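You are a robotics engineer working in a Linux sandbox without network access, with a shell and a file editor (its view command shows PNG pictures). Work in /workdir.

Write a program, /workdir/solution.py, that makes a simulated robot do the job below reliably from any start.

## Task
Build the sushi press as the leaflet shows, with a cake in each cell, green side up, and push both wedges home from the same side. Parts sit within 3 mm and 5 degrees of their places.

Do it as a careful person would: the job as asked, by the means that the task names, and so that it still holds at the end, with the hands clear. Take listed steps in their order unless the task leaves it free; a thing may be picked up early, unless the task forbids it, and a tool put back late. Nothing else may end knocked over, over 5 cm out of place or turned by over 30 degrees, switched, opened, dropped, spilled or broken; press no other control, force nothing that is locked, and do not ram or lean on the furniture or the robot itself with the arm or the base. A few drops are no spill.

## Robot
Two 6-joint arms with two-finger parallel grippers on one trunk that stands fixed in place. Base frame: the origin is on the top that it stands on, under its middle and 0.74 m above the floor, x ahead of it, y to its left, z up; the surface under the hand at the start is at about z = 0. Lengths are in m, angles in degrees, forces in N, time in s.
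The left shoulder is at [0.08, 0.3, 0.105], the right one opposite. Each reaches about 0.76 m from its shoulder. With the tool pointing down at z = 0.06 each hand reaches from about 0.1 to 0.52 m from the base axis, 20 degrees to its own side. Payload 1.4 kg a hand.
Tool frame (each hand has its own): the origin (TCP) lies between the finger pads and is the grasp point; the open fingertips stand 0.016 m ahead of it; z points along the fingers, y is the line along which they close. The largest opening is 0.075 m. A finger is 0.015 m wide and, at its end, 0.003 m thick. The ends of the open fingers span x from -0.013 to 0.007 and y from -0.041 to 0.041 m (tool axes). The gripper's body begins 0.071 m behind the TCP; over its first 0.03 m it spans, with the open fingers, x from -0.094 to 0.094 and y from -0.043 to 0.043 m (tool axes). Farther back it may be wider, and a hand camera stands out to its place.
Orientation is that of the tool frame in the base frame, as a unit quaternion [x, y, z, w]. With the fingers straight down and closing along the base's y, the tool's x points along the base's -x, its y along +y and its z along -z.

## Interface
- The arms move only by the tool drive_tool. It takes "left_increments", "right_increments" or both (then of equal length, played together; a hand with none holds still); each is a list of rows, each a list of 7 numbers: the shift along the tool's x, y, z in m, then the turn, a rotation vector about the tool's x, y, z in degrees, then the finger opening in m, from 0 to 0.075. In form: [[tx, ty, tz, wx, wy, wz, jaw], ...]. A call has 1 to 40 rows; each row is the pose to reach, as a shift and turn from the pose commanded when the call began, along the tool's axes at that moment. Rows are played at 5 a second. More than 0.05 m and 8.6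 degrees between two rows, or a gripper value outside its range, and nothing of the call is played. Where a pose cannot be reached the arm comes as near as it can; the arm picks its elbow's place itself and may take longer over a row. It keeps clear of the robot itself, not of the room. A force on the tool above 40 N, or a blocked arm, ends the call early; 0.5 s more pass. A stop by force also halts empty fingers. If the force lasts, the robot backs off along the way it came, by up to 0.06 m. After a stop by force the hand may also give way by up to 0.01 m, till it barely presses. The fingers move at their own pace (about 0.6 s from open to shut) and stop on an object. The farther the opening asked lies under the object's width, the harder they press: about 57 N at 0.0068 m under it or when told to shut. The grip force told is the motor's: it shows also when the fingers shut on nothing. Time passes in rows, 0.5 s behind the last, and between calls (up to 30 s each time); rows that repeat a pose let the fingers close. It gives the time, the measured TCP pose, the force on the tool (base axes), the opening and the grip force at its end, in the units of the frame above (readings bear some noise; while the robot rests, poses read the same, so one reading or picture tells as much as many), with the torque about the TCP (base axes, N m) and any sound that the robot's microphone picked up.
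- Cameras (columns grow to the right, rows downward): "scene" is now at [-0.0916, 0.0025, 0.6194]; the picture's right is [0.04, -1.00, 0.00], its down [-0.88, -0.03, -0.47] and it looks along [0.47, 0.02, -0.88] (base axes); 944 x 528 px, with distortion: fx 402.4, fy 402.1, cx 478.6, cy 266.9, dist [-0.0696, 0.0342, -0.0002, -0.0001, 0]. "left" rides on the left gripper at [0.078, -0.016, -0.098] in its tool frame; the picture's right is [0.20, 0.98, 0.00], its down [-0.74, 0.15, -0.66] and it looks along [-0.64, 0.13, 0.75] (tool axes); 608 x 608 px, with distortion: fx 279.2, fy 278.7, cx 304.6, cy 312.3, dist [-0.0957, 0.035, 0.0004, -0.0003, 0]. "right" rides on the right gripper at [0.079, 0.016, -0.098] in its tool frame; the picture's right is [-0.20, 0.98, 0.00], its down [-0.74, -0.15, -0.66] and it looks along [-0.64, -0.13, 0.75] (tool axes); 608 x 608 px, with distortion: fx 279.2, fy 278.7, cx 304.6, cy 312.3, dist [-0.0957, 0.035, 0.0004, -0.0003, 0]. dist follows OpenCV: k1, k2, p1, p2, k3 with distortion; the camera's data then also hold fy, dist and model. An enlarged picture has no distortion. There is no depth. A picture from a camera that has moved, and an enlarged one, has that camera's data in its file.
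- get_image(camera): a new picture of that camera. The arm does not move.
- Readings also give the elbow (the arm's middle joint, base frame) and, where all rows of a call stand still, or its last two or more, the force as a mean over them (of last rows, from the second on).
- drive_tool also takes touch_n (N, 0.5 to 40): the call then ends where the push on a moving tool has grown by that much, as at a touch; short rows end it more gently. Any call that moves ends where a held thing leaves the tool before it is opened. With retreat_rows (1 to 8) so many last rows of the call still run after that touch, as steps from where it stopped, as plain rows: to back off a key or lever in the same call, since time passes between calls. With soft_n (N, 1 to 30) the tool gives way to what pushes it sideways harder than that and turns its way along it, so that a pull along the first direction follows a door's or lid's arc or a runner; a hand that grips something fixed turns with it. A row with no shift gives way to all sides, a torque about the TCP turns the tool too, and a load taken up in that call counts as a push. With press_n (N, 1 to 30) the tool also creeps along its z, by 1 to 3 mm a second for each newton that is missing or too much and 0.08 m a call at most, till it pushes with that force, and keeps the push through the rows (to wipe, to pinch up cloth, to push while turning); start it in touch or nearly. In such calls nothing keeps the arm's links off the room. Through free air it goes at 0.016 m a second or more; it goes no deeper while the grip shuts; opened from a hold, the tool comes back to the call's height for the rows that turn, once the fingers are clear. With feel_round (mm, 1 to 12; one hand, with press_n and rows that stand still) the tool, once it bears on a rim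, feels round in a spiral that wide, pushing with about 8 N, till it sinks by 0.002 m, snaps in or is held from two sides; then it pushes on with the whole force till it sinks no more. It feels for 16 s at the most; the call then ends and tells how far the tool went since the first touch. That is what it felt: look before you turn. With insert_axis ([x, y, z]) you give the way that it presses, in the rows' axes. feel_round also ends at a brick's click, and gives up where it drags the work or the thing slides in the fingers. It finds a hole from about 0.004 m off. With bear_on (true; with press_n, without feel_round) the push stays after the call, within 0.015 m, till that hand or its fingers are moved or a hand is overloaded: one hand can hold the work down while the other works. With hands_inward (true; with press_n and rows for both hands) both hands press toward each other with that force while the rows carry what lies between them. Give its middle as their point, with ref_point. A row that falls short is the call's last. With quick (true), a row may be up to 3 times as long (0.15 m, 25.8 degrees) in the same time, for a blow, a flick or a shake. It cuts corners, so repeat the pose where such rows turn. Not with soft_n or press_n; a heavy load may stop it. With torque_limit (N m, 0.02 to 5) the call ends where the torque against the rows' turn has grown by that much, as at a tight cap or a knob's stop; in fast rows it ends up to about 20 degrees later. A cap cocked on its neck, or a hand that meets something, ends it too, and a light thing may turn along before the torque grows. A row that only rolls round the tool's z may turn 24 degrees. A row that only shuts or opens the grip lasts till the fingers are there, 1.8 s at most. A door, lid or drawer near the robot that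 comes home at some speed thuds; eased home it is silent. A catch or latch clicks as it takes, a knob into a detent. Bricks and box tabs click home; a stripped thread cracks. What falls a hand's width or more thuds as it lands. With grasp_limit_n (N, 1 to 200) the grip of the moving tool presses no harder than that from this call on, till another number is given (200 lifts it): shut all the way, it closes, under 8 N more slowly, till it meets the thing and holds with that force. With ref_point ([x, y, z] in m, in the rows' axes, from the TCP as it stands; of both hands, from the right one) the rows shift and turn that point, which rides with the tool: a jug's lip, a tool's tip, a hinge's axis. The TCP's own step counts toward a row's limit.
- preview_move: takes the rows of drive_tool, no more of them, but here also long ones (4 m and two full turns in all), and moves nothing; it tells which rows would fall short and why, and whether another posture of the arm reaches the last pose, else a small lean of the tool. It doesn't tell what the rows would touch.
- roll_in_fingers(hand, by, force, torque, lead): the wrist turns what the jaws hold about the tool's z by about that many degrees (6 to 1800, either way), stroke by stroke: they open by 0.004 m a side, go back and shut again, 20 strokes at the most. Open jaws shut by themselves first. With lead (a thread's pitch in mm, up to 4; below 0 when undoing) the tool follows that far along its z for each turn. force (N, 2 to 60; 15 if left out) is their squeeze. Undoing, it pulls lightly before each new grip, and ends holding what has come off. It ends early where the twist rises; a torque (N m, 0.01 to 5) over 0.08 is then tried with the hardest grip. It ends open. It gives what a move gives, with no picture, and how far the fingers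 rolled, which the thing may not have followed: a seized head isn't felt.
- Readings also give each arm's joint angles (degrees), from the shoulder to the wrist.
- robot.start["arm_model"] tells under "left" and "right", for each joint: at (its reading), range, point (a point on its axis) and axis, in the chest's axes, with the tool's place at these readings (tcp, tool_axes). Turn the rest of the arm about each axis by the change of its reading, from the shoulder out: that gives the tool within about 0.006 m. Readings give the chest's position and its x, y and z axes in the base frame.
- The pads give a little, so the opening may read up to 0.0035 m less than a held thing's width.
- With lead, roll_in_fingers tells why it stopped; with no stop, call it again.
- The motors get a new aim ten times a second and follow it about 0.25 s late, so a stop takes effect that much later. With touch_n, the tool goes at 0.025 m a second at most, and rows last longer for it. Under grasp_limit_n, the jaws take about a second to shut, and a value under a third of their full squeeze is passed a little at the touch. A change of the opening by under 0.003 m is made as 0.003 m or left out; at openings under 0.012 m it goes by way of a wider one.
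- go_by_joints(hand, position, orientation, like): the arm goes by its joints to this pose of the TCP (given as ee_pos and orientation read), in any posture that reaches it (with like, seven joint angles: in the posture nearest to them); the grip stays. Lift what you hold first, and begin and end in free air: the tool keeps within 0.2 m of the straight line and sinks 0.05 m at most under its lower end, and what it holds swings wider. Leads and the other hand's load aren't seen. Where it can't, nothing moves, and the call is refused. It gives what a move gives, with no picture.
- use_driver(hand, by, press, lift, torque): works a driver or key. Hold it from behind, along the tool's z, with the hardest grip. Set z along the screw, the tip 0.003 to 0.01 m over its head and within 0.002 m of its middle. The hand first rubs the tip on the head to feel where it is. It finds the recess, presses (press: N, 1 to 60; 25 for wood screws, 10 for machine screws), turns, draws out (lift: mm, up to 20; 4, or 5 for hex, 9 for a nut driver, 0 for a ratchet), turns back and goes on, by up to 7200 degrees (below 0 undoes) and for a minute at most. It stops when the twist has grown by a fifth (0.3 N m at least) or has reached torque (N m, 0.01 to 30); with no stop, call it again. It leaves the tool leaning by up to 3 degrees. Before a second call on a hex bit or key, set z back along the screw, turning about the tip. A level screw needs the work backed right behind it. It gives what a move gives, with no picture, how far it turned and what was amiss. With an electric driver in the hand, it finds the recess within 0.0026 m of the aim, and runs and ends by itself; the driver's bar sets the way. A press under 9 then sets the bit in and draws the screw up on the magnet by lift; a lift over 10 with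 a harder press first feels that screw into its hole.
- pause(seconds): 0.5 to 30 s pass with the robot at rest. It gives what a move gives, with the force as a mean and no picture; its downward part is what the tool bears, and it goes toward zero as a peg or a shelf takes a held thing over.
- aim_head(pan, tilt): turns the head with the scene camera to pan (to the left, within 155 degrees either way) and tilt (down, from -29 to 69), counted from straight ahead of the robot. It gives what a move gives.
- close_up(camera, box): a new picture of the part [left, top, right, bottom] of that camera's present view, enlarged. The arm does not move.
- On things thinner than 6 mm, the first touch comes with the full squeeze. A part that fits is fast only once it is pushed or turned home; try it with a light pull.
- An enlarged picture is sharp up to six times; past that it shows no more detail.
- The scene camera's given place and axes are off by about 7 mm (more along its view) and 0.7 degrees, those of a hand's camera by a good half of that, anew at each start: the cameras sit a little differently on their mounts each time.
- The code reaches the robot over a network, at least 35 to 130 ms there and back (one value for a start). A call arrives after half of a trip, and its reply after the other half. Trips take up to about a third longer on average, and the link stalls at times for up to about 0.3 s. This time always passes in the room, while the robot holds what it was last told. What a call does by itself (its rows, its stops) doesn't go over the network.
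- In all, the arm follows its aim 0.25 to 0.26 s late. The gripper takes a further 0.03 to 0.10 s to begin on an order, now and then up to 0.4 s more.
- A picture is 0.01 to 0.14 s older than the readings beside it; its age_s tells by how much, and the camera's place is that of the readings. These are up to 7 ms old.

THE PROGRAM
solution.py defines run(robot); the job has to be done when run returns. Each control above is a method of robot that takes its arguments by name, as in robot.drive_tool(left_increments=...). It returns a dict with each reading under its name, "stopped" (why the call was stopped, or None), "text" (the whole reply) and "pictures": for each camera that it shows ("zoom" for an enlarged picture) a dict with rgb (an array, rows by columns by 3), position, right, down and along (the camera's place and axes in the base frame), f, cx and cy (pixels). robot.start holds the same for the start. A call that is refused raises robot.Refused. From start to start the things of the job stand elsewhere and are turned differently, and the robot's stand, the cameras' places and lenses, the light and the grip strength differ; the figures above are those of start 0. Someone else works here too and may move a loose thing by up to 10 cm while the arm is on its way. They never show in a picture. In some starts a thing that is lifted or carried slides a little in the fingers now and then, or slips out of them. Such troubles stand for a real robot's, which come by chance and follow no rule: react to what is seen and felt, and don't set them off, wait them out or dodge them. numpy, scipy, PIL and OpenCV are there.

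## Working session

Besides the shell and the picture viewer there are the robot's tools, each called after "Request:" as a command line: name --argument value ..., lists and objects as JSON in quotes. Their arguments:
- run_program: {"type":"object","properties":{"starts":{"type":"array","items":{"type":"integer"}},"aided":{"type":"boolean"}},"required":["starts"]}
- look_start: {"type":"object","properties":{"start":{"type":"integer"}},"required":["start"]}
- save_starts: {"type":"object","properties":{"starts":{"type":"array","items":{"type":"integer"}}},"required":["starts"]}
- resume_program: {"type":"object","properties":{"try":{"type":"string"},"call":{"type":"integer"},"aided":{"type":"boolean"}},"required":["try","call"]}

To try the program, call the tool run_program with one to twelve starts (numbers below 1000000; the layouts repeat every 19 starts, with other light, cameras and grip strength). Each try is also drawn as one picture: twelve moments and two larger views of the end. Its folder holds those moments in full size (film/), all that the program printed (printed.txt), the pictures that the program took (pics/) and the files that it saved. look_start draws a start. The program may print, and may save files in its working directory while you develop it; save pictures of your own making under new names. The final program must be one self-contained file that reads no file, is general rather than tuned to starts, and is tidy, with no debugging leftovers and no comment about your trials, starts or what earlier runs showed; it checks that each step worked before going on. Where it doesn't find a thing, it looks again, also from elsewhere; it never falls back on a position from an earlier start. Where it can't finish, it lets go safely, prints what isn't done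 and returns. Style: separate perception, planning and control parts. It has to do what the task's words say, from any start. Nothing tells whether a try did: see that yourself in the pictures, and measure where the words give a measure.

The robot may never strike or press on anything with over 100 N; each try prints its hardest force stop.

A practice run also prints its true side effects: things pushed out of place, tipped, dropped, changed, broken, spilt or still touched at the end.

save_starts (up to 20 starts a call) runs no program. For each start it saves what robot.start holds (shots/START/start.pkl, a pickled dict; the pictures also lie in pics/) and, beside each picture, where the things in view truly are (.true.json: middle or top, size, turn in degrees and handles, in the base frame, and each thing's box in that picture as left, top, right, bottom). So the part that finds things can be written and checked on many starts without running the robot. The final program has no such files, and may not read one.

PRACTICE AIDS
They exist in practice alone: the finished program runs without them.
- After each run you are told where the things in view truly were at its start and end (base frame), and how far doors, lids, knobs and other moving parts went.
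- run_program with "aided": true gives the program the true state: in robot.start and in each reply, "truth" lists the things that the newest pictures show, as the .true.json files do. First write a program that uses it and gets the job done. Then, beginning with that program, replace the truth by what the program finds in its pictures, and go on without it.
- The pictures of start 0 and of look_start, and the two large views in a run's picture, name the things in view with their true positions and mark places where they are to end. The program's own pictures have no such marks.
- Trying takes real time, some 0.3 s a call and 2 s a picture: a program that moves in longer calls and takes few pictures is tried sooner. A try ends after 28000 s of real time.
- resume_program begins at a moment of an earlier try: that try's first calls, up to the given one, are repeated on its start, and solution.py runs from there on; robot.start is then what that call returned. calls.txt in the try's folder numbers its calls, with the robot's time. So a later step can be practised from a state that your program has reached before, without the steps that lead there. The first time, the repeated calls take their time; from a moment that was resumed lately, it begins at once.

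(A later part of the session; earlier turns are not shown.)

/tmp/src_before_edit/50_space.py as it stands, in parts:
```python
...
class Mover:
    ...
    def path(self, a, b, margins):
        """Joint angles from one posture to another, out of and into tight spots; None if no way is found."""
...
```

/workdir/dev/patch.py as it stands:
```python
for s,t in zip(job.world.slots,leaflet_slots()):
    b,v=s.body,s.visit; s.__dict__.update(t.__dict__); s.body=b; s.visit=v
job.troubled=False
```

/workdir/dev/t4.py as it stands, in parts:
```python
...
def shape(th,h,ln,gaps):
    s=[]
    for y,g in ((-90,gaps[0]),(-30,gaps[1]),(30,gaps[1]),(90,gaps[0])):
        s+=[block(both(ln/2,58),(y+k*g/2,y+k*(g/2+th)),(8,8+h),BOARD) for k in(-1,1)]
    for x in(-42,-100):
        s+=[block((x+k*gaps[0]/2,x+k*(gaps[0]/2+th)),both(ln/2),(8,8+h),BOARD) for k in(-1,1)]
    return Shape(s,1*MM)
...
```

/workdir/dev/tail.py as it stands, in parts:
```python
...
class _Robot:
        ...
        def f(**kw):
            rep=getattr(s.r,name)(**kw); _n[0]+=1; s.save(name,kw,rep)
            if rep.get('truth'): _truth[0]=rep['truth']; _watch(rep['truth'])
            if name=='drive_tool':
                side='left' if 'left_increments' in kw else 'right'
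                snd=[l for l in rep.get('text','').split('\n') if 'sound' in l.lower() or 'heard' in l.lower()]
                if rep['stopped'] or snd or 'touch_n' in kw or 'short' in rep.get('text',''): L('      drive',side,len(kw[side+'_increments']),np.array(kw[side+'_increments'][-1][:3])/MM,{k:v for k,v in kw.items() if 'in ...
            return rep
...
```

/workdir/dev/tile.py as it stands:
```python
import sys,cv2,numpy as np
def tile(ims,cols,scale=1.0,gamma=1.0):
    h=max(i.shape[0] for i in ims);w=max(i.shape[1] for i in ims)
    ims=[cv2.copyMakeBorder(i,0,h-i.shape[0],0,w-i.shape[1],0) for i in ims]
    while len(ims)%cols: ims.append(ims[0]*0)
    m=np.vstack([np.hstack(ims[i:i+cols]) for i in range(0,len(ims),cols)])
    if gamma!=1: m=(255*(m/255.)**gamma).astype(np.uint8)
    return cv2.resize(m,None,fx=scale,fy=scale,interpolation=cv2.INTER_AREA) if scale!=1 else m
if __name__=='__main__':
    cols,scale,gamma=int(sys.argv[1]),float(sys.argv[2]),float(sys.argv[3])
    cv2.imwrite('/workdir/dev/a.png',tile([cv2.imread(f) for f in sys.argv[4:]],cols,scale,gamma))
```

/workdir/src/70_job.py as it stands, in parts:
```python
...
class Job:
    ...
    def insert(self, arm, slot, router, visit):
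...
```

Request:
run_program --starts '[129,130,132,133,134,135,136,137,138,140,141,146]' --aided true

```text
start 129: the program ran to its end; ended at 983 s after 578 calls; force stops 0; side effects: none; picture: runs/069_start129/film.png
truly, at the start (base frame, m): sushi press base middle [0.375, -0.04, 0.07], turned -90.0 degrees; long mould wall middle [0.273, 0.249, 0.03], turned -88.0 degrees; thick end wall middle [0.515, 0.387, 0.025], turned 3.0 degrees; thin divider middle [0.429, 0.285, 0.027], turned 2.0 degrees; long mould wall middle [0.331, 0.251, 0.03], turned -88.0 degrees; thick end wall middle [0.244, 0.051, 0.019], turned -149.0 degrees; thin divider middle [0.432, 0.225, 0.027], turned 2.0 degrees; knotweed sushi cake middle [0.231, -0.053, 0.015], turned 12.0 degrees; knotweed sushi cake middle [0.444, -0.399, 0.023], turned 81.0 degrees; knotweed sushi cake middle [0.159, -0.211, 0.019], turned -59.0 degrees; pressing lid middle [0.292, -0.258, 0.027], turned -24.0 degrees; cross bar middle [0.293, -0.537, 0.007], turned 4.0 degrees; wedge middle [0.49, -0.341, 0.016], turned -64.0 degrees; wedge middle [0.296, -0.41, 0.018], turned 75.0 degrees; sushi mould board middle [0.373, 0.253, 0.008], turned -88.0 degrees; sushi cake board middle [0.327, -0.34, 0.004], turned -93.0 degrees
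truly, at the end (base frame, m): sushi press base middle [0.375, -0.04, 0.07], turned -90.0 degrees; long mould wall middle [0.342, -0.04, 0.044], turned -90.0 degrees; thick end wall middle [0.375, 0.046, 0.047], turned 0.0 degrees; thin divider middle [0.375, -0.068, 0.047], turned 0.0 degrees; long mould wall middle [0.408, -0.04, 0.044], turned -90.0 degrees; thick end wall middle [0.375, -0.126, 0.047], turned 180.0 degrees; thin divider middle [0.375, -0.012, 0.047], turned 0.0 degrees; knotweed sushi cake middle [0.377, 0.015, 0.043], turned 90.0 degrees; knotweed sushi cake middle [0.375, -0.04, 0.043], turned -90.0 degrees; pressing lid middle [0.376, -0.039, 0.077], turned 90.0 degrees; cross bar middle [0.375, -0.04, 0.103], turned 90.0 degrees; wedge middle [0.371, 0.082, 0.12], turned -90.0 degrees; wedge middle [0.371, -0.162, 0.12], turned -90.0 degrees; blue tea bowl middle [0.027, -0.77, 0.023], turned -90.0 degrees; blue tea bowl middle [0.123, -0.738, 0.023], turned -90.0 degrees; side-handled teapot middle [0.078, -0.853, 0.031], turned -90.0 degrees
The press is built.
JUDGE OK wedges 0.2 0.2

start 130: the program ran to its end; ended at 1432 s after 791 calls; force stops 0; side effects: none; picture: runs/069_start130/film.png
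truly, at the start (base frame, m): sushi press base middle [0.327, -0.038, 0.07], turned -89.0 degrees; long mould wall middle [0.229, 0.27, 0.03], turned -88.0 degrees; thick end wall middle [0.344, 0.421, 0.025], turned -76.0 degrees; thin divider middle [0.386, 0.306, 0.027], turned 2.0 degrees; long mould wall middle [0.287, 0.272, 0.03], turned -88.0 degrees; thick end wall middle [0.216, -0.077, 0.019], turned -75.0 degrees; thin divider middle [0.388, 0.246, 0.027], turned 2.0 degrees; knotweed sushi cake middle [0.435, -0.195, 0.02], turned 161.0 degrees; knotweed sushi cake middle [0.105, -0.161, 0.015], turned -133.0 degrees; knotweed sushi cake middle [0.383, -0.27, 0.023], turned 2.0 degrees; pressing lid middle [0.299, -0.33, 0.027], turned -104.0 degrees; cross bar middle [0.315, -0.45, 0.015], turned 0.0 degrees; wedge middle [0.295, -0.53, 0.01], turned -80.0 degrees; wedge middle [0.068, -0.463, 0.01], turned 61.0 degrees; sushi mould board middle [0.329, 0.273, 0.008], turned -88.0 degrees; sushi cake board middle [0.315, -0.342, 0.004], turned -90.0 degrees
truly, at the end (base frame, m): sushi press base middle [0.331, -0.037, 0.07], turned -91.0 degrees; long mould wall middle [0.364, -0.038, 0.044], turned -91.0 degrees; thick end wall middle [0.332, 0.049, 0.047], turned -1.0 degrees; thin divider middle [0.33, -0.065, 0.047], turned -1.0 degrees; long mould wall middle [0.298, -0.037, 0.044], turned 89.0 degrees; thick end wall middle [0.33, -0.123, 0.047], turned 179.0 degrees; thin divider middle [0.332, -0.009, 0.047], turned -1.0 degrees; knotweed sushi cake middle [0.329, -0.093, 0.043], turned 89.0 degrees; knotweed sushi cake middle [0.331, -0.037, 0.043], turned 88.0 degrees; pressing lid middle [0.331, -0.036, 0.077], turned -91.0 degrees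; cross bar middle [0.331, -0.037, 0.103], turned 89.0 degrees; wedge middle [0.325, -0.159, 0.12], turned -92.0 degrees; wedge middle [0.329, 0.085, 0.12], turned -90.0 degrees; blue tea bowl middle [0.073, -0.738, 0.023], turned -90.0 degrees; side-handled teapot middle [0.028, -0.853, 0.031], turned -90.0 degrees; ringed tea tray middle [0.2, -0.845, 0.006], turned -90.0 degrees
The left cake: the cake has slipped from the fingers.
The left wedge stuck short of its place.
The press is built.
JUDGE OK wedges 0.1 0.4 {'sushi press base': [4.0, 1.0, 0.0]}

start 132: the program ran to its end; ended at 1130 s after 629 calls; force stops 0; side effects: none; picture: runs/069_start132/film.png
truly, at the start (base frame, m): sushi press base middle [0.377, -0.033, 0.07], turned -87.0 degrees; long mould wall middle [0.266, 0.296, 0.03], turned -93.0 degrees; thick end wall middle [0.432, 0.404, 0.027], turned 1.0 degrees; thin divider middle [0.426, 0.316, 0.027], turned -3.0 degrees; long mould wall middle [0.324, 0.292, 0.03], turned -93.0 degrees; thick end wall middle [0.487, 0.118, 0.023], turned -77.0 degrees; thin divider middle [0.422, 0.257, 0.027], turned -3.0 degrees; knotweed sushi cake middle [0.201, -0.101, 0.015], turned -82.0 degrees; knotweed sushi cake middle [0.257, -0.326, 0.023], turned -92.0 degrees; knotweed sushi cake middle [0.147, -0.191, 0.015], turned 143.0 degrees; pressing lid middle [0.343, -0.304, 0.027], turned -90.0 degrees; cross bar middle [0.279, -0.519, 0.007], turned 155.0 degrees; wedge middle [0.486, -0.136, 0.01], turned 54.0 degrees; wedge middle [0.473, -0.347, 0.018], turned -123.0 degrees; sushi mould board middle [0.366, 0.29, 0.008], turned -93.0 degrees; sushi cake board middle [0.365, -0.342, 0.004], turned -90.0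 degrees
truly, at the end (base frame, m): sushi press base middle [0.377, -0.033, 0.07], turned -87.0 degrees; long mould wall middle [0.345, -0.034, 0.044], turned 93.0 degrees; thick end wall middle [0.373, 0.053, 0.047], turned 3.0 degrees; thin divider middle [0.379, -0.061, 0.047], turned 3.0 degrees; long mould wall middle [0.41, -0.031, 0.044], turned -87.0 degrees; thick end wall middle [0.382, -0.118, 0.047], turned 3.0 degrees; thin divider middle [0.376, -0.004, 0.047], turned 3.0 degrees; pressing lid middle [0.378, -0.032, 0.077], turned -87.0 degrees; cross bar middle [0.377, -0.033, 0.103], turned -87.0 degrees; wedge middle [0.367, 0.088, 0.12], turned -87.0 degrees; wedge middle [0.38, -0.155, 0.12], turned -87.0 degrees; blue tea bowl middle [0.027, -0.77, 0.023], turned -90.0 degrees; blue tea bowl middle [0.123, -0.738, 0.023], turned -90.0 degrees; side-handled teapot middle [0.078, -0.853, 0.031], turned -90.0 degrees; ringed tea tray middle [0.25, -0.845, 0.006], turned -90.0 degrees
The near long wall does not sit in its place.
The left cake: the fingers did not close on the cake as they should.
The press is built.
JUDGE OK wedges 0.6 0.9

start 133: the program ran to its end; ended at 1291 s after 688 calls; force stops 0; side effects: none; picture: runs/069_start133/film.png
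truly, at the start (base frame, m): sushi press base middle [0.328, 0.007, 0.07], turned -85.0 degrees; long mould wall middle [0.208, 0.323, 0.03], turned -89.0 degrees; thick end wall middle [0.151, 0.34, 0.005], turned -98.0 degrees; thin divider middle [0.366, 0.355, 0.027], turned 1.0 degrees; long mould wall middle [0.266, 0.324, 0.03], turned -89.0 degrees; thick end wall middle [0.505, 0.342, 0.019], turned 73.0 degrees; thin divider middle [0.367, 0.295, 0.027], turned 1.0 degrees; knotweed sushi cake middle [0.211, -0.082, 0.015], turned -108.0 degrees; knotweed sushi cake middle [0.177, -0.329, 0.023], turned -164.0 degrees; knotweed sushi cake middle [0.228, -0.48, 0.015], turned 92.0 degrees; pressing lid middle [0.301, -0.252, 0.027], turned -92.0 degrees; cross bar middle [0.318, -0.399, 0.015], turned -2.0 degrees; wedge middle [0.438, -0.075, 0.01], turned 171.0 degrees; wedge middle [0.232, -0.2, 0.018], turned 128.0 degrees; sushi cake board middle [0.322, -0.291, 0.004], turned -92.0 degrees; sushi mould board middle [0.308, 0.325, 0.008], turned -89.0 degrees
truly, at the end (base frame, m): sushi press base middle [0.328, 0.007, 0.07], turned -85.0 degrees; long mould wall middle [0.361, 0.01, 0.044], turned 95.0 degrees; thick end wall middle [0.335, -0.078, 0.047], turned -175.0 degrees; thin divider middle [0.325, 0.035, 0.047], turned 5.0 degrees; long mould wall middle [0.295, 0.004, 0.044], turned 95.0 degrees; thick end wall middle [0.32, 0.093, 0.047], turned 5.0 degrees; thin divider middle [0.331, -0.021, 0.047], turned 5.0 degrees; pressing lid middle [0.328, 0.008, 0.077], turned -85.0 degrees; cross bar middle [0.328, 0.008, 0.103], turned 95.0 degrees; wedge middle [0.313, 0.128, 0.12], turned -84.0 degrees; wedge middle [0.333, -0.114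, 0.12], turned -85.0 degrees; blue tea bowl middle [-0.023, -0.72, 0.023], turned -90.0 degrees; blue tea bowl middle [0.073, -0.688, 0.023], turned -90.0 degrees; side-handled teapot middle [0.028, -0.803, 0.031], turned -90.0 degrees; ringed tea tray middle [0.2, -0.795, 0.006], turned -90.0 degrees; copper tea caddy middle [0.073, -0.918, 0.034], turned -90.0 degrees
The press is built.
JUDGE OK wedges -0.1 -1.3

start 134: the program ran to its end; ended at 1034 s after 593 calls; force stops 0; side effects: none; picture: runs/069_start134/film.png
truly, at the start (base frame, m): sushi press base middle [0.325, 0.01, 0.07], turned -90.0 degrees; long mould wall middle [0.22, 0.307, 0.03], turned -92.0 degrees; thick end wall middle [0.415, 0.505, 0.019], turned -35.0 degrees; thin divider middle [0.38, 0.331, 0.027], turned -2.0 degrees; long mould wall middle [0.278, 0.305, 0.03], turned -92.0 degrees; thick end wall middle [0.479, 0.363, 0.024], turned 174.0 degrees; thin divider middle [0.377, 0.271, 0.027], turned -2.0 degrees; knotweed sushi cake middle [0.215, 0.049, 0.015], turned 142.0 degrees; knotweed sushi cake middle [0.088, -0.145, 0.015], turned -53.0 degrees; knotweed sushi cake middle [0.239, -0.373, 0.023], turned -69.0 degrees; pressing lid middle [0.317, -0.224, 0.027], turned 51.0 degrees; cross bar middle [0.206, -0.491, 0.007], turned -162.0 degrees; wedge middle [0.463, -0.3, 0.018], turned -38.0 degrees; wedge middle [0.431, -0.103, 0.01], turned 165.0 degrees; sushi mould board middle [0.32, 0.303, 0.008], turned -92.0 degrees; sushi cake board middle [0.315, -0.292, 0.004], turned -90.0 degrees
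truly, at the end (base frame, m): sushi press base middle [0.325, 0.01, 0.07], turned -90.0 degrees; long mould wall middle [0.292, 0.011, 0.044], turned 90.0 degrees; thick end wall middle [0.325, 0.097, 0.047], turned 0.0 degrees; thin divider middle [0.324, -0.017, 0.047], turned 0.0 degrees; long mould wall middle [0.358, 0.011, 0.044], turned -90.0 degrees; thick end wall middle [0.325, -0.075, 0.047], turned 180.0 degrees; thin divider middle [0.324, 0.039, 0.047], turned 0.0 degrees; pressing lid middle [0.324, 0.011, 0.077], turned 90.0 degrees; cross bar middle [0.325, 0.009, 0.103], turned -90.0 degrees; wedge middle [0.321, -0.112, 0.12], turned -90.0 degrees; wedge middle [0.321, 0.132, 0.12], turned -90.0 degrees; blue tea bowl middle [-0.023, -0.72, 0.023], turned -90.0 degrees; blue tea bowl middle [0.073, -0.688, 0.023], turned -90.0 degrees; side-handled teapot middle [0.028, -0.803, 0.031], turned -90.0 degrees; ringed tea tray middle [0.2, -0.795, 0.006], turned -90.0 degrees; copper tea caddy middle [0.073, -0.918, 0.034], turned -90.0 degrees
The near long wall does not sit in its place.
The right cake: the cake did not come up with the fingers.
The press is built.
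JUDGE OK wedges 0.2 0.2

start 135: the program ran to its end; ended at 1032 s after 582 calls; force stops 0; side effects: none; picture: runs/069_start135/film.png
truly, at the start (base frame, m): sushi press base middle [0.325, -0.09, 0.07], turned -90.0 degrees; long mould wall middle [0.215, 0.212, 0.03], turned -90.0 degrees; thick end wall middle [0.504, 0.234, 0.019], turned -97.0 degrees; thin divider middle [0.373, 0.242, 0.027], turned 0.0 degrees; long mould wall middle [0.273, 0.212, 0.03], turned -90.0 degrees; thick end wall middle [0.197, 0.008, 0.019], turned -36.0 degrees; thin divider middle [0.373, 0.182, 0.027], turned 0.0 degrees; knotweed sushi cake middle [0.289, -0.479, 0.023], turned 139.0 degrees; knotweed sushi cake middle [0.383, -0.279, 0.023], turned 102.0 degrees; knotweed sushi cake middle [0.207, -0.242, 0.022], turned 70.0 degrees; pressing lid middle [0.296, -0.338, 0.027], turned -90.0 degrees; cross bar middle [0.182, -0.615, 0.007], turned -163.0 degrees; wedge middle [0.212, -0.128, 0.01], turned 8.0 degrees; wedge middle [0.365, -0.48, 0.018], turned 94.0 degrees; sushi cake board middle [0.319, -0.376, 0.004], turned -90.0 degrees; sushi mould board middle [0.315, 0.212, 0.008], turned -90.0 degrees
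truly, at the end (base frame, m): sushi press base middle [0.325, -0.09, 0.07], turned -90.0 degrees; long mould wall middle [0.292, -0.089, 0.044], turned -90.0 degrees; thick end wall middle [0.325, -0.003, 0.047], turned 180.0 degrees; thin divider middle [0.325, -0.061, 0.047], turned 0.0 degrees; long mould wall middle [0.358, -0.089, 0.044], turned -90.0 degrees; thick end wall middle [0.326, -0.175, 0.047], turned 180.0 degrees; thin divider middle [0.326, -0.117, 0.047], turned 0.0 degrees; pressing lid middle [0.326, -0.089, 0.077], turned -90.0 degrees; cross bar middle [0.325, -0.09, 0.103], turned -90.0 degrees; wedge middle [0.321, -0.212, 0.12], turned -90.0 degrees; wedge middle [0.32, 0.031, 0.12], turned -90.0 degrees; blue tea bowl middle [0.073, -0.788, 0.023], turned -90.0 degrees; side-handled teapot middle [0.028, -0.903, 0.031], turned -90.0 degrees; sushi cake board middle [0.319, -0.376, 0.004], turned -90.0 degrees
The press is built.
JUDGE OK wedges -0.8 0.2

start 136: the program ran to its end; ended at 1036 s after 583 calls; force stops 0; side effects: none; picture: runs/069_start136/film.png
truly, at the start (base frame, m): sushi press base middle [0.375, 0.01, 0.07], turned -90.0 degrees; long mould wall middle [0.265, 0.312, 0.03], turned -90.0 degrees; thick end wall middle [0.554, 0.351, 0.019], turned 136.0 degrees; thin divider middle [0.423, 0.342, 0.027], turned 0.0 degrees; long mould wall middle [0.323, 0.312, 0.03], turned -90.0 degrees; thick end wall middle [0.209, 0.101, 0.019], turned 85.0 degrees; thin divider middle [0.423, 0.282, 0.027], turned 0.0 degrees; knotweed sushi cake middle [0.161, -0.188, 0.02], turned 12.0 degrees; knotweed sushi cake middle [0.47, -0.332, 0.023], turned 85.0 degrees; knotweed sushi cake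 middle [0.396, -0.361, 0.023], turned -4.0 degrees; pressing lid middle [0.321, -0.3, 0.027], turned -97.0 degrees; cross bar middle [0.293, -0.482, 0.007], turned 179.0 degrees; wedge middle [0.249, 0.018, 0.01], turned -72.0 degrees; sushi mould board middle [0.365, 0.312, 0.008], turned -90.0 degrees; sushi cake board middle [0.33, -0.308, 0.004], turned -91.0 degrees; sushi press leaflet middle [0.624, 0.02, 0.133], turned -87.0 degrees
truly, at the end (base frame, m): sushi press base middle [0.375, 0.01, 0.07], turned -90.0 degrees; long mould wall middle [0.408, 0.01, 0.044], turned -90.0 degrees; thick end wall middle [0.374, 0.095, 0.047], turned -180.0 degrees; thin divider middle [0.375, 0.037, 0.047], turned 0.0 degrees; long mould wall middle [0.342, 0.01, 0.044], turned 90.0 degrees; thick end wall middle [0.375, -0.076, 0.047], turned 0.0 degrees; thin divider middle [0.375, -0.019, 0.047], turned 0.0 degrees; pressing lid middle [0.374, 0.01, 0.077], turned -90.0 degrees; cross bar middle [0.375, 0.01, 0.103], turned -90.0 degrees; wedge middle [0.37, -0.112, 0.12], turned -90.0 degrees; wedge middle [0.371, 0.132, 0.12], turned -90.0 degrees; blue tea bowl middle [0.027, -0.72, 0.023], turned -90.0 degrees; blue tea bowl middle [0.123, -0.688, 0.023], turned -90.0 degrees; side-handled teapot middle [0.078, -0.803, 0.031], turned -90.0 degrees; ringed tea tray middle [0.25, -0.795, 0.006], turned -90.0 degrees; copper tea caddy middle [0.123, -0.918, 0.034], turned -90.0 degrees
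The press is built.
JUDGE OK wedges 0.2 -0.8

start 137: the program ran to its end; ended at 2222 s after 1013 calls; force stops 0; side effects: none; picture: runs/069_start137/film.png
truly, at the start (base frame, m): sushi press base middle [0.382, 0.0, 0.07], turned -92.0 degrees; long mould wall middle [0.274, 0.3, 0.03], turned -93.0 degrees; thick end wall middle [0.473, 0.186, 0.027], turned -157.0 degrees; thin divider middle [0.433, 0.321, 0.027], turned -3.0 degrees; long mould wall middle [0.332, 0.297, 0.03], turned -93.0 degrees; thick end wall middle [0.443, 0.49, 0.019], turned -34.0 degrees; thin divider middle [0.43, 0.261, 0.027], turned -3.0 degrees; knotweed sushi cake middle [0.25, -0.004, 0.015], turned -73.0 degrees; knotweed sushi cake middle [0.231, -0.471, 0.015], turned -109.0 degrees; knotweed sushi cake middle [0.495, -0.177, 0.023], turned 125.0 degrees; pressing lid middle [0.343, -0.254, 0.027], turned -90.0 degrees; cross bar middle [0.365, -0.4, 0.015], turned 0.0 degrees; wedge middle [0.165, -0.153, 0.01], turned 61.0 degrees; wedge middle [0.498, -0.262, 0.018], turned 64.0 degrees; sushi mould board middle [0.374, 0.295, 0.008], turned -93.0 degrees; sushi cake board middle [0.365, -0.292, 0.004], turned -90.0 degrees
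truly, at the end (base frame, m): sushi press base middle [0.382, 0.0, 0.07], turned -92.0 degrees; long mould wall middle [0.349, 0.002, 0.044], turned -92.0 degrees; thick end wall middle [0.385, 0.087, 0.047], turned -2.0 degrees; thin divider middle [0.381, -0.027, 0.047], turned -2.0 degrees; long mould wall middle [0.415, 0.0, 0.044], turned -92.0 degrees; thick end wall middle [0.379, -0.085, 0.047], turned 178.0 degrees; thin divider middle [0.383, 0.029, 0.047], turned -2.0 degrees; knotweed sushi cake middle [0.379, 0.001, 0.043], turned -92.0 degrees; knotweed sushi cake middle [0.231, -0.471, 0.015], turned -109.0 degrees; knotweed sushi cake middle [0.385, 0.058, 0.043], turned -92.0 degrees; pressing lid middle [0.343, -0.254, 0.027], turned -90.0 degrees; cross bar middle [0.365, -0.4, 0.015], turned 0.0 degrees; wedge middle [0.165, -0.153, 0.01], turned 61.0 degrees; wedge middle [0.498, -0.262, 0.018], turned 64.0 degrees; blue tea bowl middle [0.027, -0.72, 0.023], turned -90.0 degrees; blue tea bowl middle [0.123, -0.688, 0.023], turned -90.0 degrees
truly, parts that move: door lever turns from 0 (shut) to 40 (open) degrees: -0 at the start, -0 to -0 on the way, -0 at the end
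The left end wall stuck short of its place.
The left end wall stuck short of its place.
The right cake: a cake is not to be found.
The right cake: a cake is not to be found.
The right cake: a cake is not to be found.
The right cake: a cake is not to be found.
The right cake: a cake is not to be found.
The right cake: a cake is not to be found.
The right cake: a cake is not to be found.
The right cake: a cake is not to be found.
Not in place: right cake, lid, bar, left wedge, right wedge.
JUDGE FAIL right cake unseen; lid [255. -30. -50.] t0; bar [400.  -3. -88.] t0; left wedge [ 282. -207. -110.] t0; right wedge [ 136.  129. -102.] t0 wedges -207.3 129.3

start 138: the program ran to its end; ended at 960 s after 544 calls; force stops 0; side effects: none; picture: runs/069_start138/film.png
truly, at the start (base frame, m): sushi press base middle [0.376, -0.03, 0.07], turned -88.0 degrees; long mould wall middle [0.266, 0.27, 0.03], turned -79.0 degrees; thick end wall middle [0.434, 0.419, 0.027], turned 175.0 degrees; thin divider middle [0.415, 0.329, 0.027], turned 11.0 degrees; long mould wall middle [0.323, 0.281, 0.03], turned -79.0 degrees; thick end wall middle [0.471, 0.309, 0.027], turned 5.0 degrees; thin divider middle [0.426, 0.271, 0.027], turned 11.0 degrees; knotweed sushi cake middle [0.235, -0.287, 0.023], turned -28.0 degrees; knotweed sushi cake middle [0.257, -0.161, 0.015], turned -61.0 degrees; knotweed sushi cake middle [0.275, -0.377, 0.023], turned 95.0 degrees; pressing lid middle [0.358, -0.276, 0.027], turned 82.0 degrees; cross bar middle [0.172, -0.461, 0.013], turned -4.0 degrees; wedge middle [0.484, -0.458, 0.018], turned -122.0 degrees; wedge middle [0.464, -0.301, 0.018], turned 82.0 degrees; sushi mould board middle [0.364, 0.289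, 0.008], turned -79.0 degrees; sushi cake board middle [0.365, -0.342, 0.004], turned -90.0 degrees
truly, at the end (base frame, m): sushi press base middle [0.376, -0.03, 0.07], turned -88.0 degrees; long mould wall middle [0.343, -0.03, 0.044], turned -88.0 degrees; thick end wall middle [0.373, 0.057, 0.047], turned -178.0 degrees; thin divider middle [0.377, -0.057, 0.047], turned 2.0 degrees; long mould wall middle [0.409, -0.028, 0.044], turned -88.0 degrees; thick end wall middle [0.379, -0.115, 0.047], turned 2.0 degrees; thin divider middle [0.375, -0.001, 0.047], turned 2.0 degrees; knotweed sushi cake middle [0.38, -0.085, 0.043], turned 92.0 degrees; knotweed sushi cake middle [0.375, -0.03, 0.043], turned 92.0 degrees; pressing lid middle [0.378, -0.029, 0.077], turned 92.0 degrees; cross bar middle [0.376, -0.029, 0.103], turned 92.0 degrees; wedge middle [0.376, -0.152, 0.12], turned -88.0 degrees; wedge middle [0.367, 0.093, 0.12], turned -88.0 degrees; blue tea bowl middle [0.027, -0.77, 0.023], turned -90.0 degrees; blue tea bowl middle [0.123, -0.738, 0.023], turned -90.0 degrees; side-handled teapot middle [0.078, -0.853, 0.031], turned -90.0 degrees
The right wedge stuck short of its place.
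The right wedge stuck short of its place.
The press is built.
JUDGE OK wedges -0.5 -0.0

start 140: the program ran to its end; ended at 1278 s after 674 calls; force stops 0; side effects: none; picture: runs/069_start140/film.png
truly, at the start (base frame, m): sushi press base middle [0.375, -0.04, 0.07], turned -90.0 degrees; long mould wall middle [0.265, 0.262, 0.03], turned -90.0 degrees; thick end wall middle [0.617, 0.364, 0.019], turned -67.0 degrees; thin divider middle [0.423, 0.292, 0.027], turned 0.0 degrees; long mould wall middle [0.323, 0.262, 0.03], turned -90.0 degrees; thick end wall middle [0.384, 0.159, 0.027], turned -120.0 degrees; thin divider middle [0.423, 0.232, 0.027], turned 0.0 degrees; knotweed sushi cake middle [0.261, 0.0, 0.015], turned 151.0 degrees; knotweed sushi cake middle [0.231, -0.414, 0.023], turned -91.0 degrees; knotweed sushi cake middle [0.248, -0.218, 0.023], turned 135.0 degrees; pressing lid middle [0.36, -0.282, 0.027], turned 89.0 degrees; cross bar middle [0.397, -0.509, 0.012], turned 162.0 degrees; wedge middle [0.437, -0.249, 0.018], turned 61.0 degrees; wedge middle [0.511, -0.233, 0.018], turned -15.0 degrees; sushi mould board middle [0.365, 0.262, 0.008], turned -90.0 degrees; sushi cake board middle [0.365, -0.342, 0.004], turned -90.0 degrees
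truly, at the end (base frame, m): sushi press base middle [0.375, -0.04, 0.07], turned -90.0 degrees; long mould wall middle [0.342, -0.04, 0.044], turned 90.0 degrees; thick end wall middle [0.375, -0.127, 0.047], turned 0.0 degrees; thin divider middle [0.375, -0.012, 0.047], turned 0.0 degrees; long mould wall middle [0.408, -0.04, 0.044], turned -90.0 degrees; thick end wall middle [0.375, 0.046, 0.047], turned -180.0 degrees; thin divider middle [0.374, -0.068, 0.047], turned 0.0 degrees; pressing lid middle [0.375, -0.04, 0.077], turned 90.0 degrees; cross bar middle [0.375, -0.04, 0.103], turned -90.0 degrees; wedge middle [0.37, -0.161, 0.12], turned -90.0 degrees; wedge middle [0.37, 0.081, 0.12], turned -90.0 degrees; blue tea bowl middle [0.027, -0.77, 0.023], turned -90.0 degrees; blue tea bowl middle [0.123, -0.738, 0.023], turned -90.0 degrees; side-handled teapot middle [0.078, -0.853, 0.031], turned -90.0 degrees; teapot lid middle [0.023, -0.955, 0.014], turned -90.0 degrees; ringed tea tray middle [0.25, -0.845, 0.006], turned -90.0 degrees
The right wedge: the wedge has slipped from the fingers.
The press is built.
JUDGE OK wedges -0.8 -0.8

start 141: the program ran to its end; ended at 1054 s after 579 calls; force stops 0; side effects: none; picture: runs/069_start141/film.png
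truly, at the start (base frame, m): sushi press base middle [0.376, -0.029, 0.07], turned -90.0 degrees; long mould wall middle [0.288, 0.273, 0.03], turned -86.0 degrees; thick end wall middle [0.489, 0.453, 0.005], turned -161.0 degrees; thin divider middle [0.444, 0.313, 0.027], turned 4.0 degrees; long mould wall middle [0.346, 0.277, 0.03], turned -86.0 degrees; thick end wall middle [0.18, 0.079, 0.019], turned 2.0 degrees; thin divider middle [0.448, 0.253, 0.027], turned 4.0 degrees; knotweed sushi cake middle [0.206, -0.125, 0.015], turned 129.0 degrees; knotweed sushi cake middle [0.219, -0.292, 0.023], turned 180.0 degrees; knotweed sushi cake middle [0.436, -0.223, 0.023], turned 15.0 degrees; pressing lid middle [0.343, -0.304, 0.027], turned -90.0 degrees; cross bar middle [0.418, -0.518, 0.007], turned 6.0 degrees; wedge middle [0.233, -0.186, 0.01], turned 85.0 degrees; wedge middle [0.483, -0.435, 0.018], turned -126.0 degrees; sushi mould board middle [0.388, 0.28, 0.008], turned -86.0 degrees; sushi cake board middle [0.365, -0.342, 0.004], turned -90.0 degrees
truly, at the end (base frame, m): sushi press base middle [0.376, -0.029, 0.07], turned -90.0 degrees; long mould wall middle [0.343, -0.029, 0.044], turned 90.0 degrees; thick end wall middle [0.376, -0.115, 0.047], turned 0.0 degrees; thin divider middle [0.376, -0.001, 0.047], turned 0.0 degrees; long mould wall middle [0.409, -0.029, 0.044], turned -90.0 degrees; thick end wall middle [0.376, 0.057, 0.047], turned 0.0 degrees; thin divider middle [0.376, -0.057, 0.047], turned 0.0 degrees; pressing lid middle [0.376, -0.029, 0.077], turned -90.0 degrees; cross bar middle [0.376, -0.029, 0.103], turned 90.0 degrees; wedge middle [0.372, 0.092, 0.12], turned -90.0 degrees; wedge middle [0.372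, -0.152, 0.12], turned -90.0 degrees; blue tea bowl middle [0.027, -0.77, 0.023], turned -90.0 degrees; blue tea bowl middle [0.123, -0.738, 0.023], turned -90.0 degrees; side-handled teapot middle [0.078, -0.853, 0.031], turned -90.0 degrees; teapot lid middle [0.023, -0.955, 0.014], turned -90.0 degrees; ringed tea tray middle [0.25, -0.845, 0.006], turned -90.0 degrees
The right wedge stuck short of its place.
The right wedge stuck short of its place.
The press is built.
JUDGE OK wedges 0.2 0.2

start 146: the program ran to its end; ended at 914 s after 555 calls; force stops 0; side effects: none; picture: runs/069_start146/film.png
truly, at the start (base frame, m): sushi press base middle [0.375, -0.24, 0.07], turned -90.0 degrees; long mould wall middle [0.287, 0.052, 0.03], turned -87.0 degrees; thick end wall middle [0.153, 0.138, 0.019], turned 31.0 degrees; thin divider middle [0.444, 0.09, 0.027], turned 3.0 degrees; long mould wall middle [0.345, 0.055, 0.03], turned -87.0 degrees; thick end wall middle [0.209, -0.172, 0.019], turned -77.0 degrees; thin divider middle [0.447, 0.03, 0.027], turned 3.0 degrees; knotweed sushi cake middle [0.486, -0.319, 0.015], turned -117.0 degrees; knotweed sushi cake middle [0.266, -0.241, 0.015], turned -87.0 degrees; knotweed sushi cake middle [0.229, -0.564, 0.023], turned -83.0 degrees; pressing lid middle [0.346, -0.519, 0.027], turned 101.0 degrees; cross bar middle [0.38, -0.694, 0.013], turned 16.0 degrees; wedge middle [0.484, -0.172, 0.01], turned 33.0 degrees; wedge middle [0.114, -0.641, 0.01], turned 96.0 degrees; sushi press leaflet middle [0.641, -0.227, 0.133], turned -90.0 degrees; sushi mould board middle [0.387, 0.057, 0.008], turned -87.0 degrees
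truly, at the end (base frame, m): sushi press base middle [0.375, -0.24, 0.07], turned -90.0 degrees; long mould wall middle [0.409, -0.241, 0.044], turned 90.0 degrees; thick end wall middle [0.375, -0.154, 0.047], turned 0.0 degrees; thin divider middle [0.376, -0.269, 0.047], turned 0.0 degrees; long mould wall middle [0.342, -0.241, 0.044], turned -90.0 degrees; thick end wall middle [0.375, -0.327, 0.047], turned -180.0 degrees; thin divider middle [0.375, -0.213, 0.047], turned 0.0 degrees; pressing lid middle [0.376, -0.24, 0.077], turned 90.0 degrees; cross bar middle [0.375, -0.24, 0.103], turned 90.0 degrees; wedge middle [0.37, -0.362, 0.12], turned -90.0 degrees; wedge middle [0.37, -0.118, 0.12], turned -90.0 degrees; sushi cake board middle [0.365, -0.542, 0.004], turned -90.0 degrees; blue tea bowl middle [0.123, -0.938, 0.023], turned -90.0 degrees; blue tea bowl middle [0.027, -0.97, 0.023], turned -90.0 degrees
truly, parts that move: door lever turns from 0 (shut) to 40 (open) degrees: -0 at the start, -0 to -0 on the way, -0 at the end
The right wedge stuck short of its place.
The press is built.
JUDGE OK wedges -0.8 -0.8
```

```bash
cd /workdir && cp final_068.txt solution.py; grep "!!\|PICK.*cake\|loose cake\|find again\|survey: \|  cake  " runs/069_start137/dev.txt | cut -c1-170 | head -48; grep -c sweep runs/069_start137/dev.txt
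```

```text
 252   16 #10   survey: missing {'cake board': 1, 'cake': 1} cam [-0.  -0.7  0.   0.   0.4 -0.2]
 252   16 #10       cake        q0.68 [238.6  11.7  14.7] tilt 0 err [-11.4  15.7  -0.3] yaw 108/-73 tilt 0/0
 252   16 #10       cake        q0.67 [ 491.  -159.7   14.8] tilt 0 err [-4.  17.3 -8.2] yaw 126/125 tilt 0/0
 780  499 #225 !! The left end wall stuck short of its place.
 798  506 #234 !! The left end wall stuck short of its place.
1225  773 #373 PICK middle cake left w45 tilt 15 cam-low jaw 63 g1.8 c0.0 drop None at [238.2  11.7  30. ] 
1233  784 #378     loose cake True 0.20/222 moved [-0.4  0.1  0.   0.1  0.4  0. ] cam [ 0.2  0.2  0.2 -0.  -0.   0.1] err [-11.4  15.4  -0.3] yaw 108/-73 tilt 1/0
1296  816 #404 PICK left cake right w50 tilt 15 cam-low jaw 68 g1.6 c0.0 drop None at [ 491.2 -160.1   30.1] 
1313  846 #411     loose cake True 0.67/201 moved [ 7.9  4.4  6.8  0.6 -0.6 -0.5] cam [-1.1  0.3  0.5 -0.  -0.1 -0.1] err [-12.   21.1  -1.4] yaw 125/125 tilt 1/0
1316  846 #411 PICK left cake right w50 tilt 14 cam-low jaw 62 g2.1 c0.0 drop None at [ 482.6 -155.1   39.8] 
1325  861 #417     loose cake True 0.21/253 moved [-3.1  0.5 -5.5 -0.3  0.3 -0.2] cam [-0.1 -3.9  1.3  0.4 -0.2 -0.1] err [-10.8  18.3  -6.9] yaw 125/125 tilt 1/0
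1415  915 #450   survey: missing {'cake': 1} cam [-0.  -0.7  0.   0.   0.4 -0.2]
1415  915 #450       cake        q0.68 [369.8  17.2  42.8] tilt 0 err [-9.2 16.2 -0.2] yaw 89/-92 tilt 0/0
1415  915 #450       cake        q0.67 [371.2  73.2  42.8] tilt 0 err [-13.8  15.2  -0.2] yaw -91/-92 tilt 0/0
1519 1070 #514 !! The right cake: a cake is not to be found.
1534 1082 #522   survey: missing {'cake': 1} cam [-0.  -0.7  0.   0.   0.4 -0.2]
1534 1082 #522       cake        q0.68 [369.8  17.2  42.8] tilt 0 err [-9.2 16.2 -0.2] yaw 89/-92 tilt 0/0
1534 1082 #522       cake        q0.67 [371.2  73.2  42.8] tilt 0 err [-13.8  15.2  -0.2] yaw -91/-92 tilt 0/0
1612 1252 #597 !! The right cake: a cake is not to be found.
1621 1257 #603   survey: missing {'cake': 1} cam [-0.  -0.7  0.   0.   0.4 -0.2]
1621 1257 #603       cake        q0.68 [369.8  17.2  42.8] tilt 0 err [-9.2 16.2 -0.2] yaw 89/-92 tilt 0/0
1621 1257 #603       cake        q0.67 [371.2  73.2  42.8] tilt 0 err [-13.8  15.2  -0.2] yaw -91/-92 tilt 0/0
1709 1438 #676 !! The right cake: a cake is not to be found.
1720 1445 #682   survey: missing {'cake': 1} cam [-0.  -0.7  0.   0.   0.4 -0.2]
1720 1445 #682       cake        q0.68 [369.8  17.2  42.8] tilt 0 err [-9.2 16.2 -0.2] yaw 89/-92 tilt 0/0
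1720 1445 #682       cake        q0.67 [371.2  73.2  42.8] tilt 0 err [-13.8  15.2  -0.2] yaw -91/-92 tilt 0/0
1797 1584 #736 !! The right cake: a cake is not to be found.
1808 1590 #742   survey: missing {'cake': 1} cam [-0.  -0.7  0.   0.   0.4 -0.2]
1808 1590 #742       cake        q0.68 [369.8  17.2  42.8] tilt 0 err [-9.2 16.2 -0.2] yaw 89/-92 tilt 0/0
1808 1590 #742       cake        q0.67 [371.2  73.2  42.8] tilt 0 err [-13.8  15.2  -0.2] yaw -91/-92 tilt 0/0
1889 1729 #799 !! The right cake: a cake is not to be found.
1902 1737 #805   survey: missing {'cake': 1} cam [-0.  -0.7  0.   0.   0.4 -0.2]
1902 1737 #805       cake        q0.68 [369.8  17.2  42.8] tilt 0 err [-9.2 16.2 -0.2] yaw 89/-92 tilt 0/0
1902 1737 #805       cake        q0.67 [371.2  73.2  42.8] tilt 0 err [-13.8  15.2  -0.2] yaw -91/-92 tilt 0/0
1978 1885 #870 !! The right cake: a cake is not to be found.
1991 1897 #879   survey: missing {'cake': 1} cam [-0.  -0.7  0.   0.   0.4 -0.2]
1991 1897 #879       cake        q0.68 [369.8  17.2  42.8] tilt 0 err [-9.2 16.2 -0.2] yaw 89/-92 tilt 0/0
1991 1897 #879       cake        q0.67 [371.2  73.2  42.8] tilt 0 err [-13.8  15.2  -0.2] yaw -91/-92 tilt 0/0
2060 2044 #937 !! The right cake: a cake is not to be found.
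2072 2051 #943   survey: missing {'cake': 1} cam [-0.  -0.7  0.   0.   0.4 -0.2]
2072 2051 #943       cake        q0.68 [369.8  17.2  42.8] tilt 0 err [-9.2 16.2 -0.2] yaw 89/-92 tilt 0/0
2072 2051 #943       cake        q0.67 [371.2  73.2  42.8] tilt 0 err [-13.8  15.2  -0.2] yaw -91/-92 tilt 0/0
2156 2212 #1009 !! The right cake: a cake is not to be found.
2159 2222 #1012 !! Not in place: right cake, lid, bar, left wedge, right wedge.
2160 2222 #1013 !! JUDGE FAIL right cake unseen; lid [255. -30. -50.] t0; bar [400.  -3. -88.] t0; left wedge [ 282. -207. -110.] t0; right wedge [ 136.  129. -102.] t0 w
103
```

```bash
cd /workdir && for s in 130 138 141 146; do echo == $s; grep -B9 "wedge stuck" runs/069_start$s/dev.txt | grep -v "drive" | cut -c10-150; done
```

```text
== 130
 #484     feel_to left 1.3 [-0.3 -0.1 -1.2] 0.5 deg
 #486 !! TRUE MOVE sushi press base [4. 1. 0.]
 #487     feel_to left 3.5 [-3.1 -1.3 -1.2] 0.7 deg
 #488     held True 0.78/169 moved [-0.   0.  -0.1  0.   0.5  0.1] w 13.2 err [ 5.7 -3.2  1.3] yaw -89/-89 tilt 0/1
 #488     pushed True 0.64/853 wedge by [-10.3  -0.8  -0.9]
 #488 !! The left wedge stuck short of its place.
== 138
 #457     held True 0.83/74 moved [-0.2 -0.1  0.2  0.   0.3  0.1] w 13.0 err [-0.5 -0.2 -1.7] yaw -88/-88 tilt 0/1
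 #460     held True 0.82/74 moved [ 0. -0.  0.  0.  0. -0.] w 13.0 err [ 0.2 -0.  -2. ] yaw -88/-88 tilt 0/1
 #460     press right True 0.66/513 cam moved [-0.6  0.9  1.   0.1  0.3  0.3] mount [-0.   2.3 -4.6] sd [0.5 0.6 0.6]
 #461     feel_to left 1.1 [-0.5 -0.1  1. ] 0.3 deg
 #462     feel_to left 5.2 [-5.1 -1.  -0.6] 1.1 deg
 #463     held True 0.76/72 moved [ 0.  -0.  -0.1 -0.  -0.3  0. ] w 13.0 err [ 2.2 -1.3 -1.1] yaw -87/-87 tilt 1/0
 #463     pushed True 0.67/451 wedge by [-0.1  1.8 -0.1]
 #463 !! The right wedge stuck short of its place.
 #465     check False 0.66/2632 [0. 0. 0. 0. 0. 0.]
 #466     held True 0.78/72 moved [-0.1 -0.   0.1  0.   0.1  0.1] w 13.0 err [ 1.2  0.6 -1.8] yaw -88/-88 tilt 0/0
 #466     press right True 0.66/492 cam moved [0.2 0.1 0.1 0.1 0.  0. ] mount [-0.1  2.3 -4.5] sd [0.5 0.6 0.5]
 #467     feel_to left 1.4 [ 1.3  0.6 -0. ] 0.3 deg
 #468     feel_to left 4.9 [-4.8 -0.7 -0.7] 1.2 deg
 #469     held True 0.79/71 moved [ 0.1  0.  -0.2 -0.  -0.1 -0. ] w 13.0 err [ 2.8 -0.9 -1.8] yaw -88/-87 tilt 1/1
 #469     pushed True 0.69/454 wedge by [-0.8  1.8  0.3]
 #469 !! The right wedge stuck short of its place.
== 141
 #501     held True 0.78/88 moved [ 0.1  0.  -0.2 -0.   0.1  0. ] w 13.0 err [-3.1  6.  -0.4] yaw -90/-89 tilt 0/2
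 #504     held True 0.83/84 moved [-0.  -0.   0.1  0.  -0.1 -0.1] w 13.0 err [-2.8  6.5 -0.8] yaw -89/-89 tilt 0/1
 #504     press right True 0.71/521 cam moved [-0.9  0.8  1.1  0.1 -0.1  0.3] mount [1.2 1.7 9.6] sd [0.4 0.7 0.5]
 #505     feel_to left 0.6 [-0.2  0.4 -0.3] 0.3 deg
 #506     feel_to left 5.5 [-5.4 -0.4 -0.5] 1.5 deg
 #507     held True 0.79/86 moved [ 0.  -0.  -0.  -0.  -0.2 -0. ] w 13.0 err [-0.7  3.9 -0.6] yaw -90/-89 tilt 1/1
 #507     pushed True 0.70/434 wedge by [-1.1  1.5 -0.3]
 #507 !! The right wedge stuck short of its place.

 #513     held True 0.79/89 moved [-0.  -0.   0.1  0.   0.1  0. ] w 13.0 err [-1.9  4.5 -1.3] yaw -90/-89 tilt 0/1
 #513     press right True 0.67/498 cam moved [ 0.2  0.1  0.1  0.  -0.  -0. ] mount [1.2 1.7 9.7] sd [0.4 0.7 0.5]
 #514     feel_to left 1.0 [ 0.6  0.3 -0.7] 0.2 deg
 #516     feel_to left 5.5 [-5.4 -0.9 -0.1] 1.0 deg
 #517     held True 0.77/84 moved [ 0.  0. -0. -0. -0.  0.] w 13.0 err [-0.8  3.5 -1.2] yaw -90/-89 tilt 1/1
 #517     pushed True 0.68/477 wedge by [-0.7  1.4 -0.3]
 #517 !! The right wedge stuck short of its place.
== 146
 #497     held True 0.77/90 moved [ 0.   0.   0.   0.  -0.1  0. ] w 13.1 err [-1.3  2.3  1.4] yaw -90/-89 tilt 1/1
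 #497     press right True 0.60/564 cam moved [ 0.2  0.2 -0.1  0.   0.  -0.1] mount [ 3.6 -3.8  1.7] sd [0.4 0.5 0.5]
 #498     feel_to left 1.0 [-0.9 -0.1  0.3] 0.5 deg
 #500     feel_to left 8.7 [-8.7  0.1  0.2] 2.1 deg
 #501     held True 0.80/90 moved [ 0.1  0.1 -0.2  0.  -0.4 -0. ] w 13.1 err [0.2 4.2 1.9] yaw -90/-90 tilt 2/1
 #501     pushed True 0.61/493 wedge by [-1.3 -1.8  2.2]
 #501 !! The right wedge stuck short of its place.
```

```bash
cd /workdir && grep "#450 " runs/069_start137/dev.txt | cut -c10-130 | grep -v "wall\|divider"; ls runs/069_start137/ov | grep "^450_.*survey\|^010_" | tr '\n' ' '; python - <<'E'
import sys,glob,cv2
sys.path.insert(0,'dev')
from tile import tile
fs=sorted(glob.glob('runs/069_start137/ov/450_*survey*'))
sw=sorted(glob.glob('runs/069_start137/ov/*sweep*'),key=lambda f:int(f.split('/')[-1].split('_')[0]))
a=tile([cv2.imread(f) for f in (fs[0],fs[-1])],2,.66); b=tile([cv2.imread(f) for f in sw[2:14]],6,.34)
w=max(a.shape[1],b.shape[1]); import numpy as np
cv2.imwrite('dev/a.png',np.vstack([np.pad(x,((0,0),(0,w-x.shape[1]),(0,0))) for x in (a,b)]))
E
```

```text
 #450     check False 0.70/6281 [0. 0. 0. 0. 0. 0.]
 #450   survey: missing {'cake': 1} cam [-0.  -0.7  0.   0.   0.4 -0.2]
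 #450       base        q0.68 [369.8  17.2  70.2] tilt 0 err [-12.2  17.2   0.2] yaw -91/-92 tilt 0/0
 #450       mould board q0.74 [358.5 312.1   4. ] tilt 0 
 #450       leaflet     q0.00 [604.6  30.2 134.1] tilt 0 
 #450       bar         q0.71 [ 361.7 -385.6    7.2] tilt 0 err [-3.3 14.4 -7.8] yaw 1/0 tilt 0/0
 #450       cake        q0.68 [369.8  17.2  42.8] tilt 0 err [-9.2 16.2 -0.2] yaw 89/-92 tilt 0/0
 #450       lid         q0.67 [ 338.5 -239.5   19.3] tilt 1 err [-4.5 14.5 -7.7] yaw 90/-90 tilt 1/0
 #450       cake        q0.67 [371.2  73.2  42.8] tilt 0 err [-13.8  15.2  -0.2] yaw -91/-92 tilt 0/0
 #450       wedge       q0.67 [ 154.8 -137.9   10. ] tilt 0 err [-10.2  15.1  -0. ] yaw 62/61 tilt 0/0
 #450       wedge       q0.53 [ 494.4 -244.3   10. ] tilt 1 err [-3.6 17.7 -8. ] yaw 65/64 tilt 1/0
 #450       cake board  q0.42 [ 353.9 -273.8    6. ] tilt 1 
010_001_survey.jpg 010_002_survey.jpg 010_003_survey.jpg 010_004_survey.jpg 010_005_survey.jpg 450_121_survey.jpg 450_122_survey.jpg 450_123_survey.jpg 450_124_survey.jpg 450_125_survey.jpg 
```

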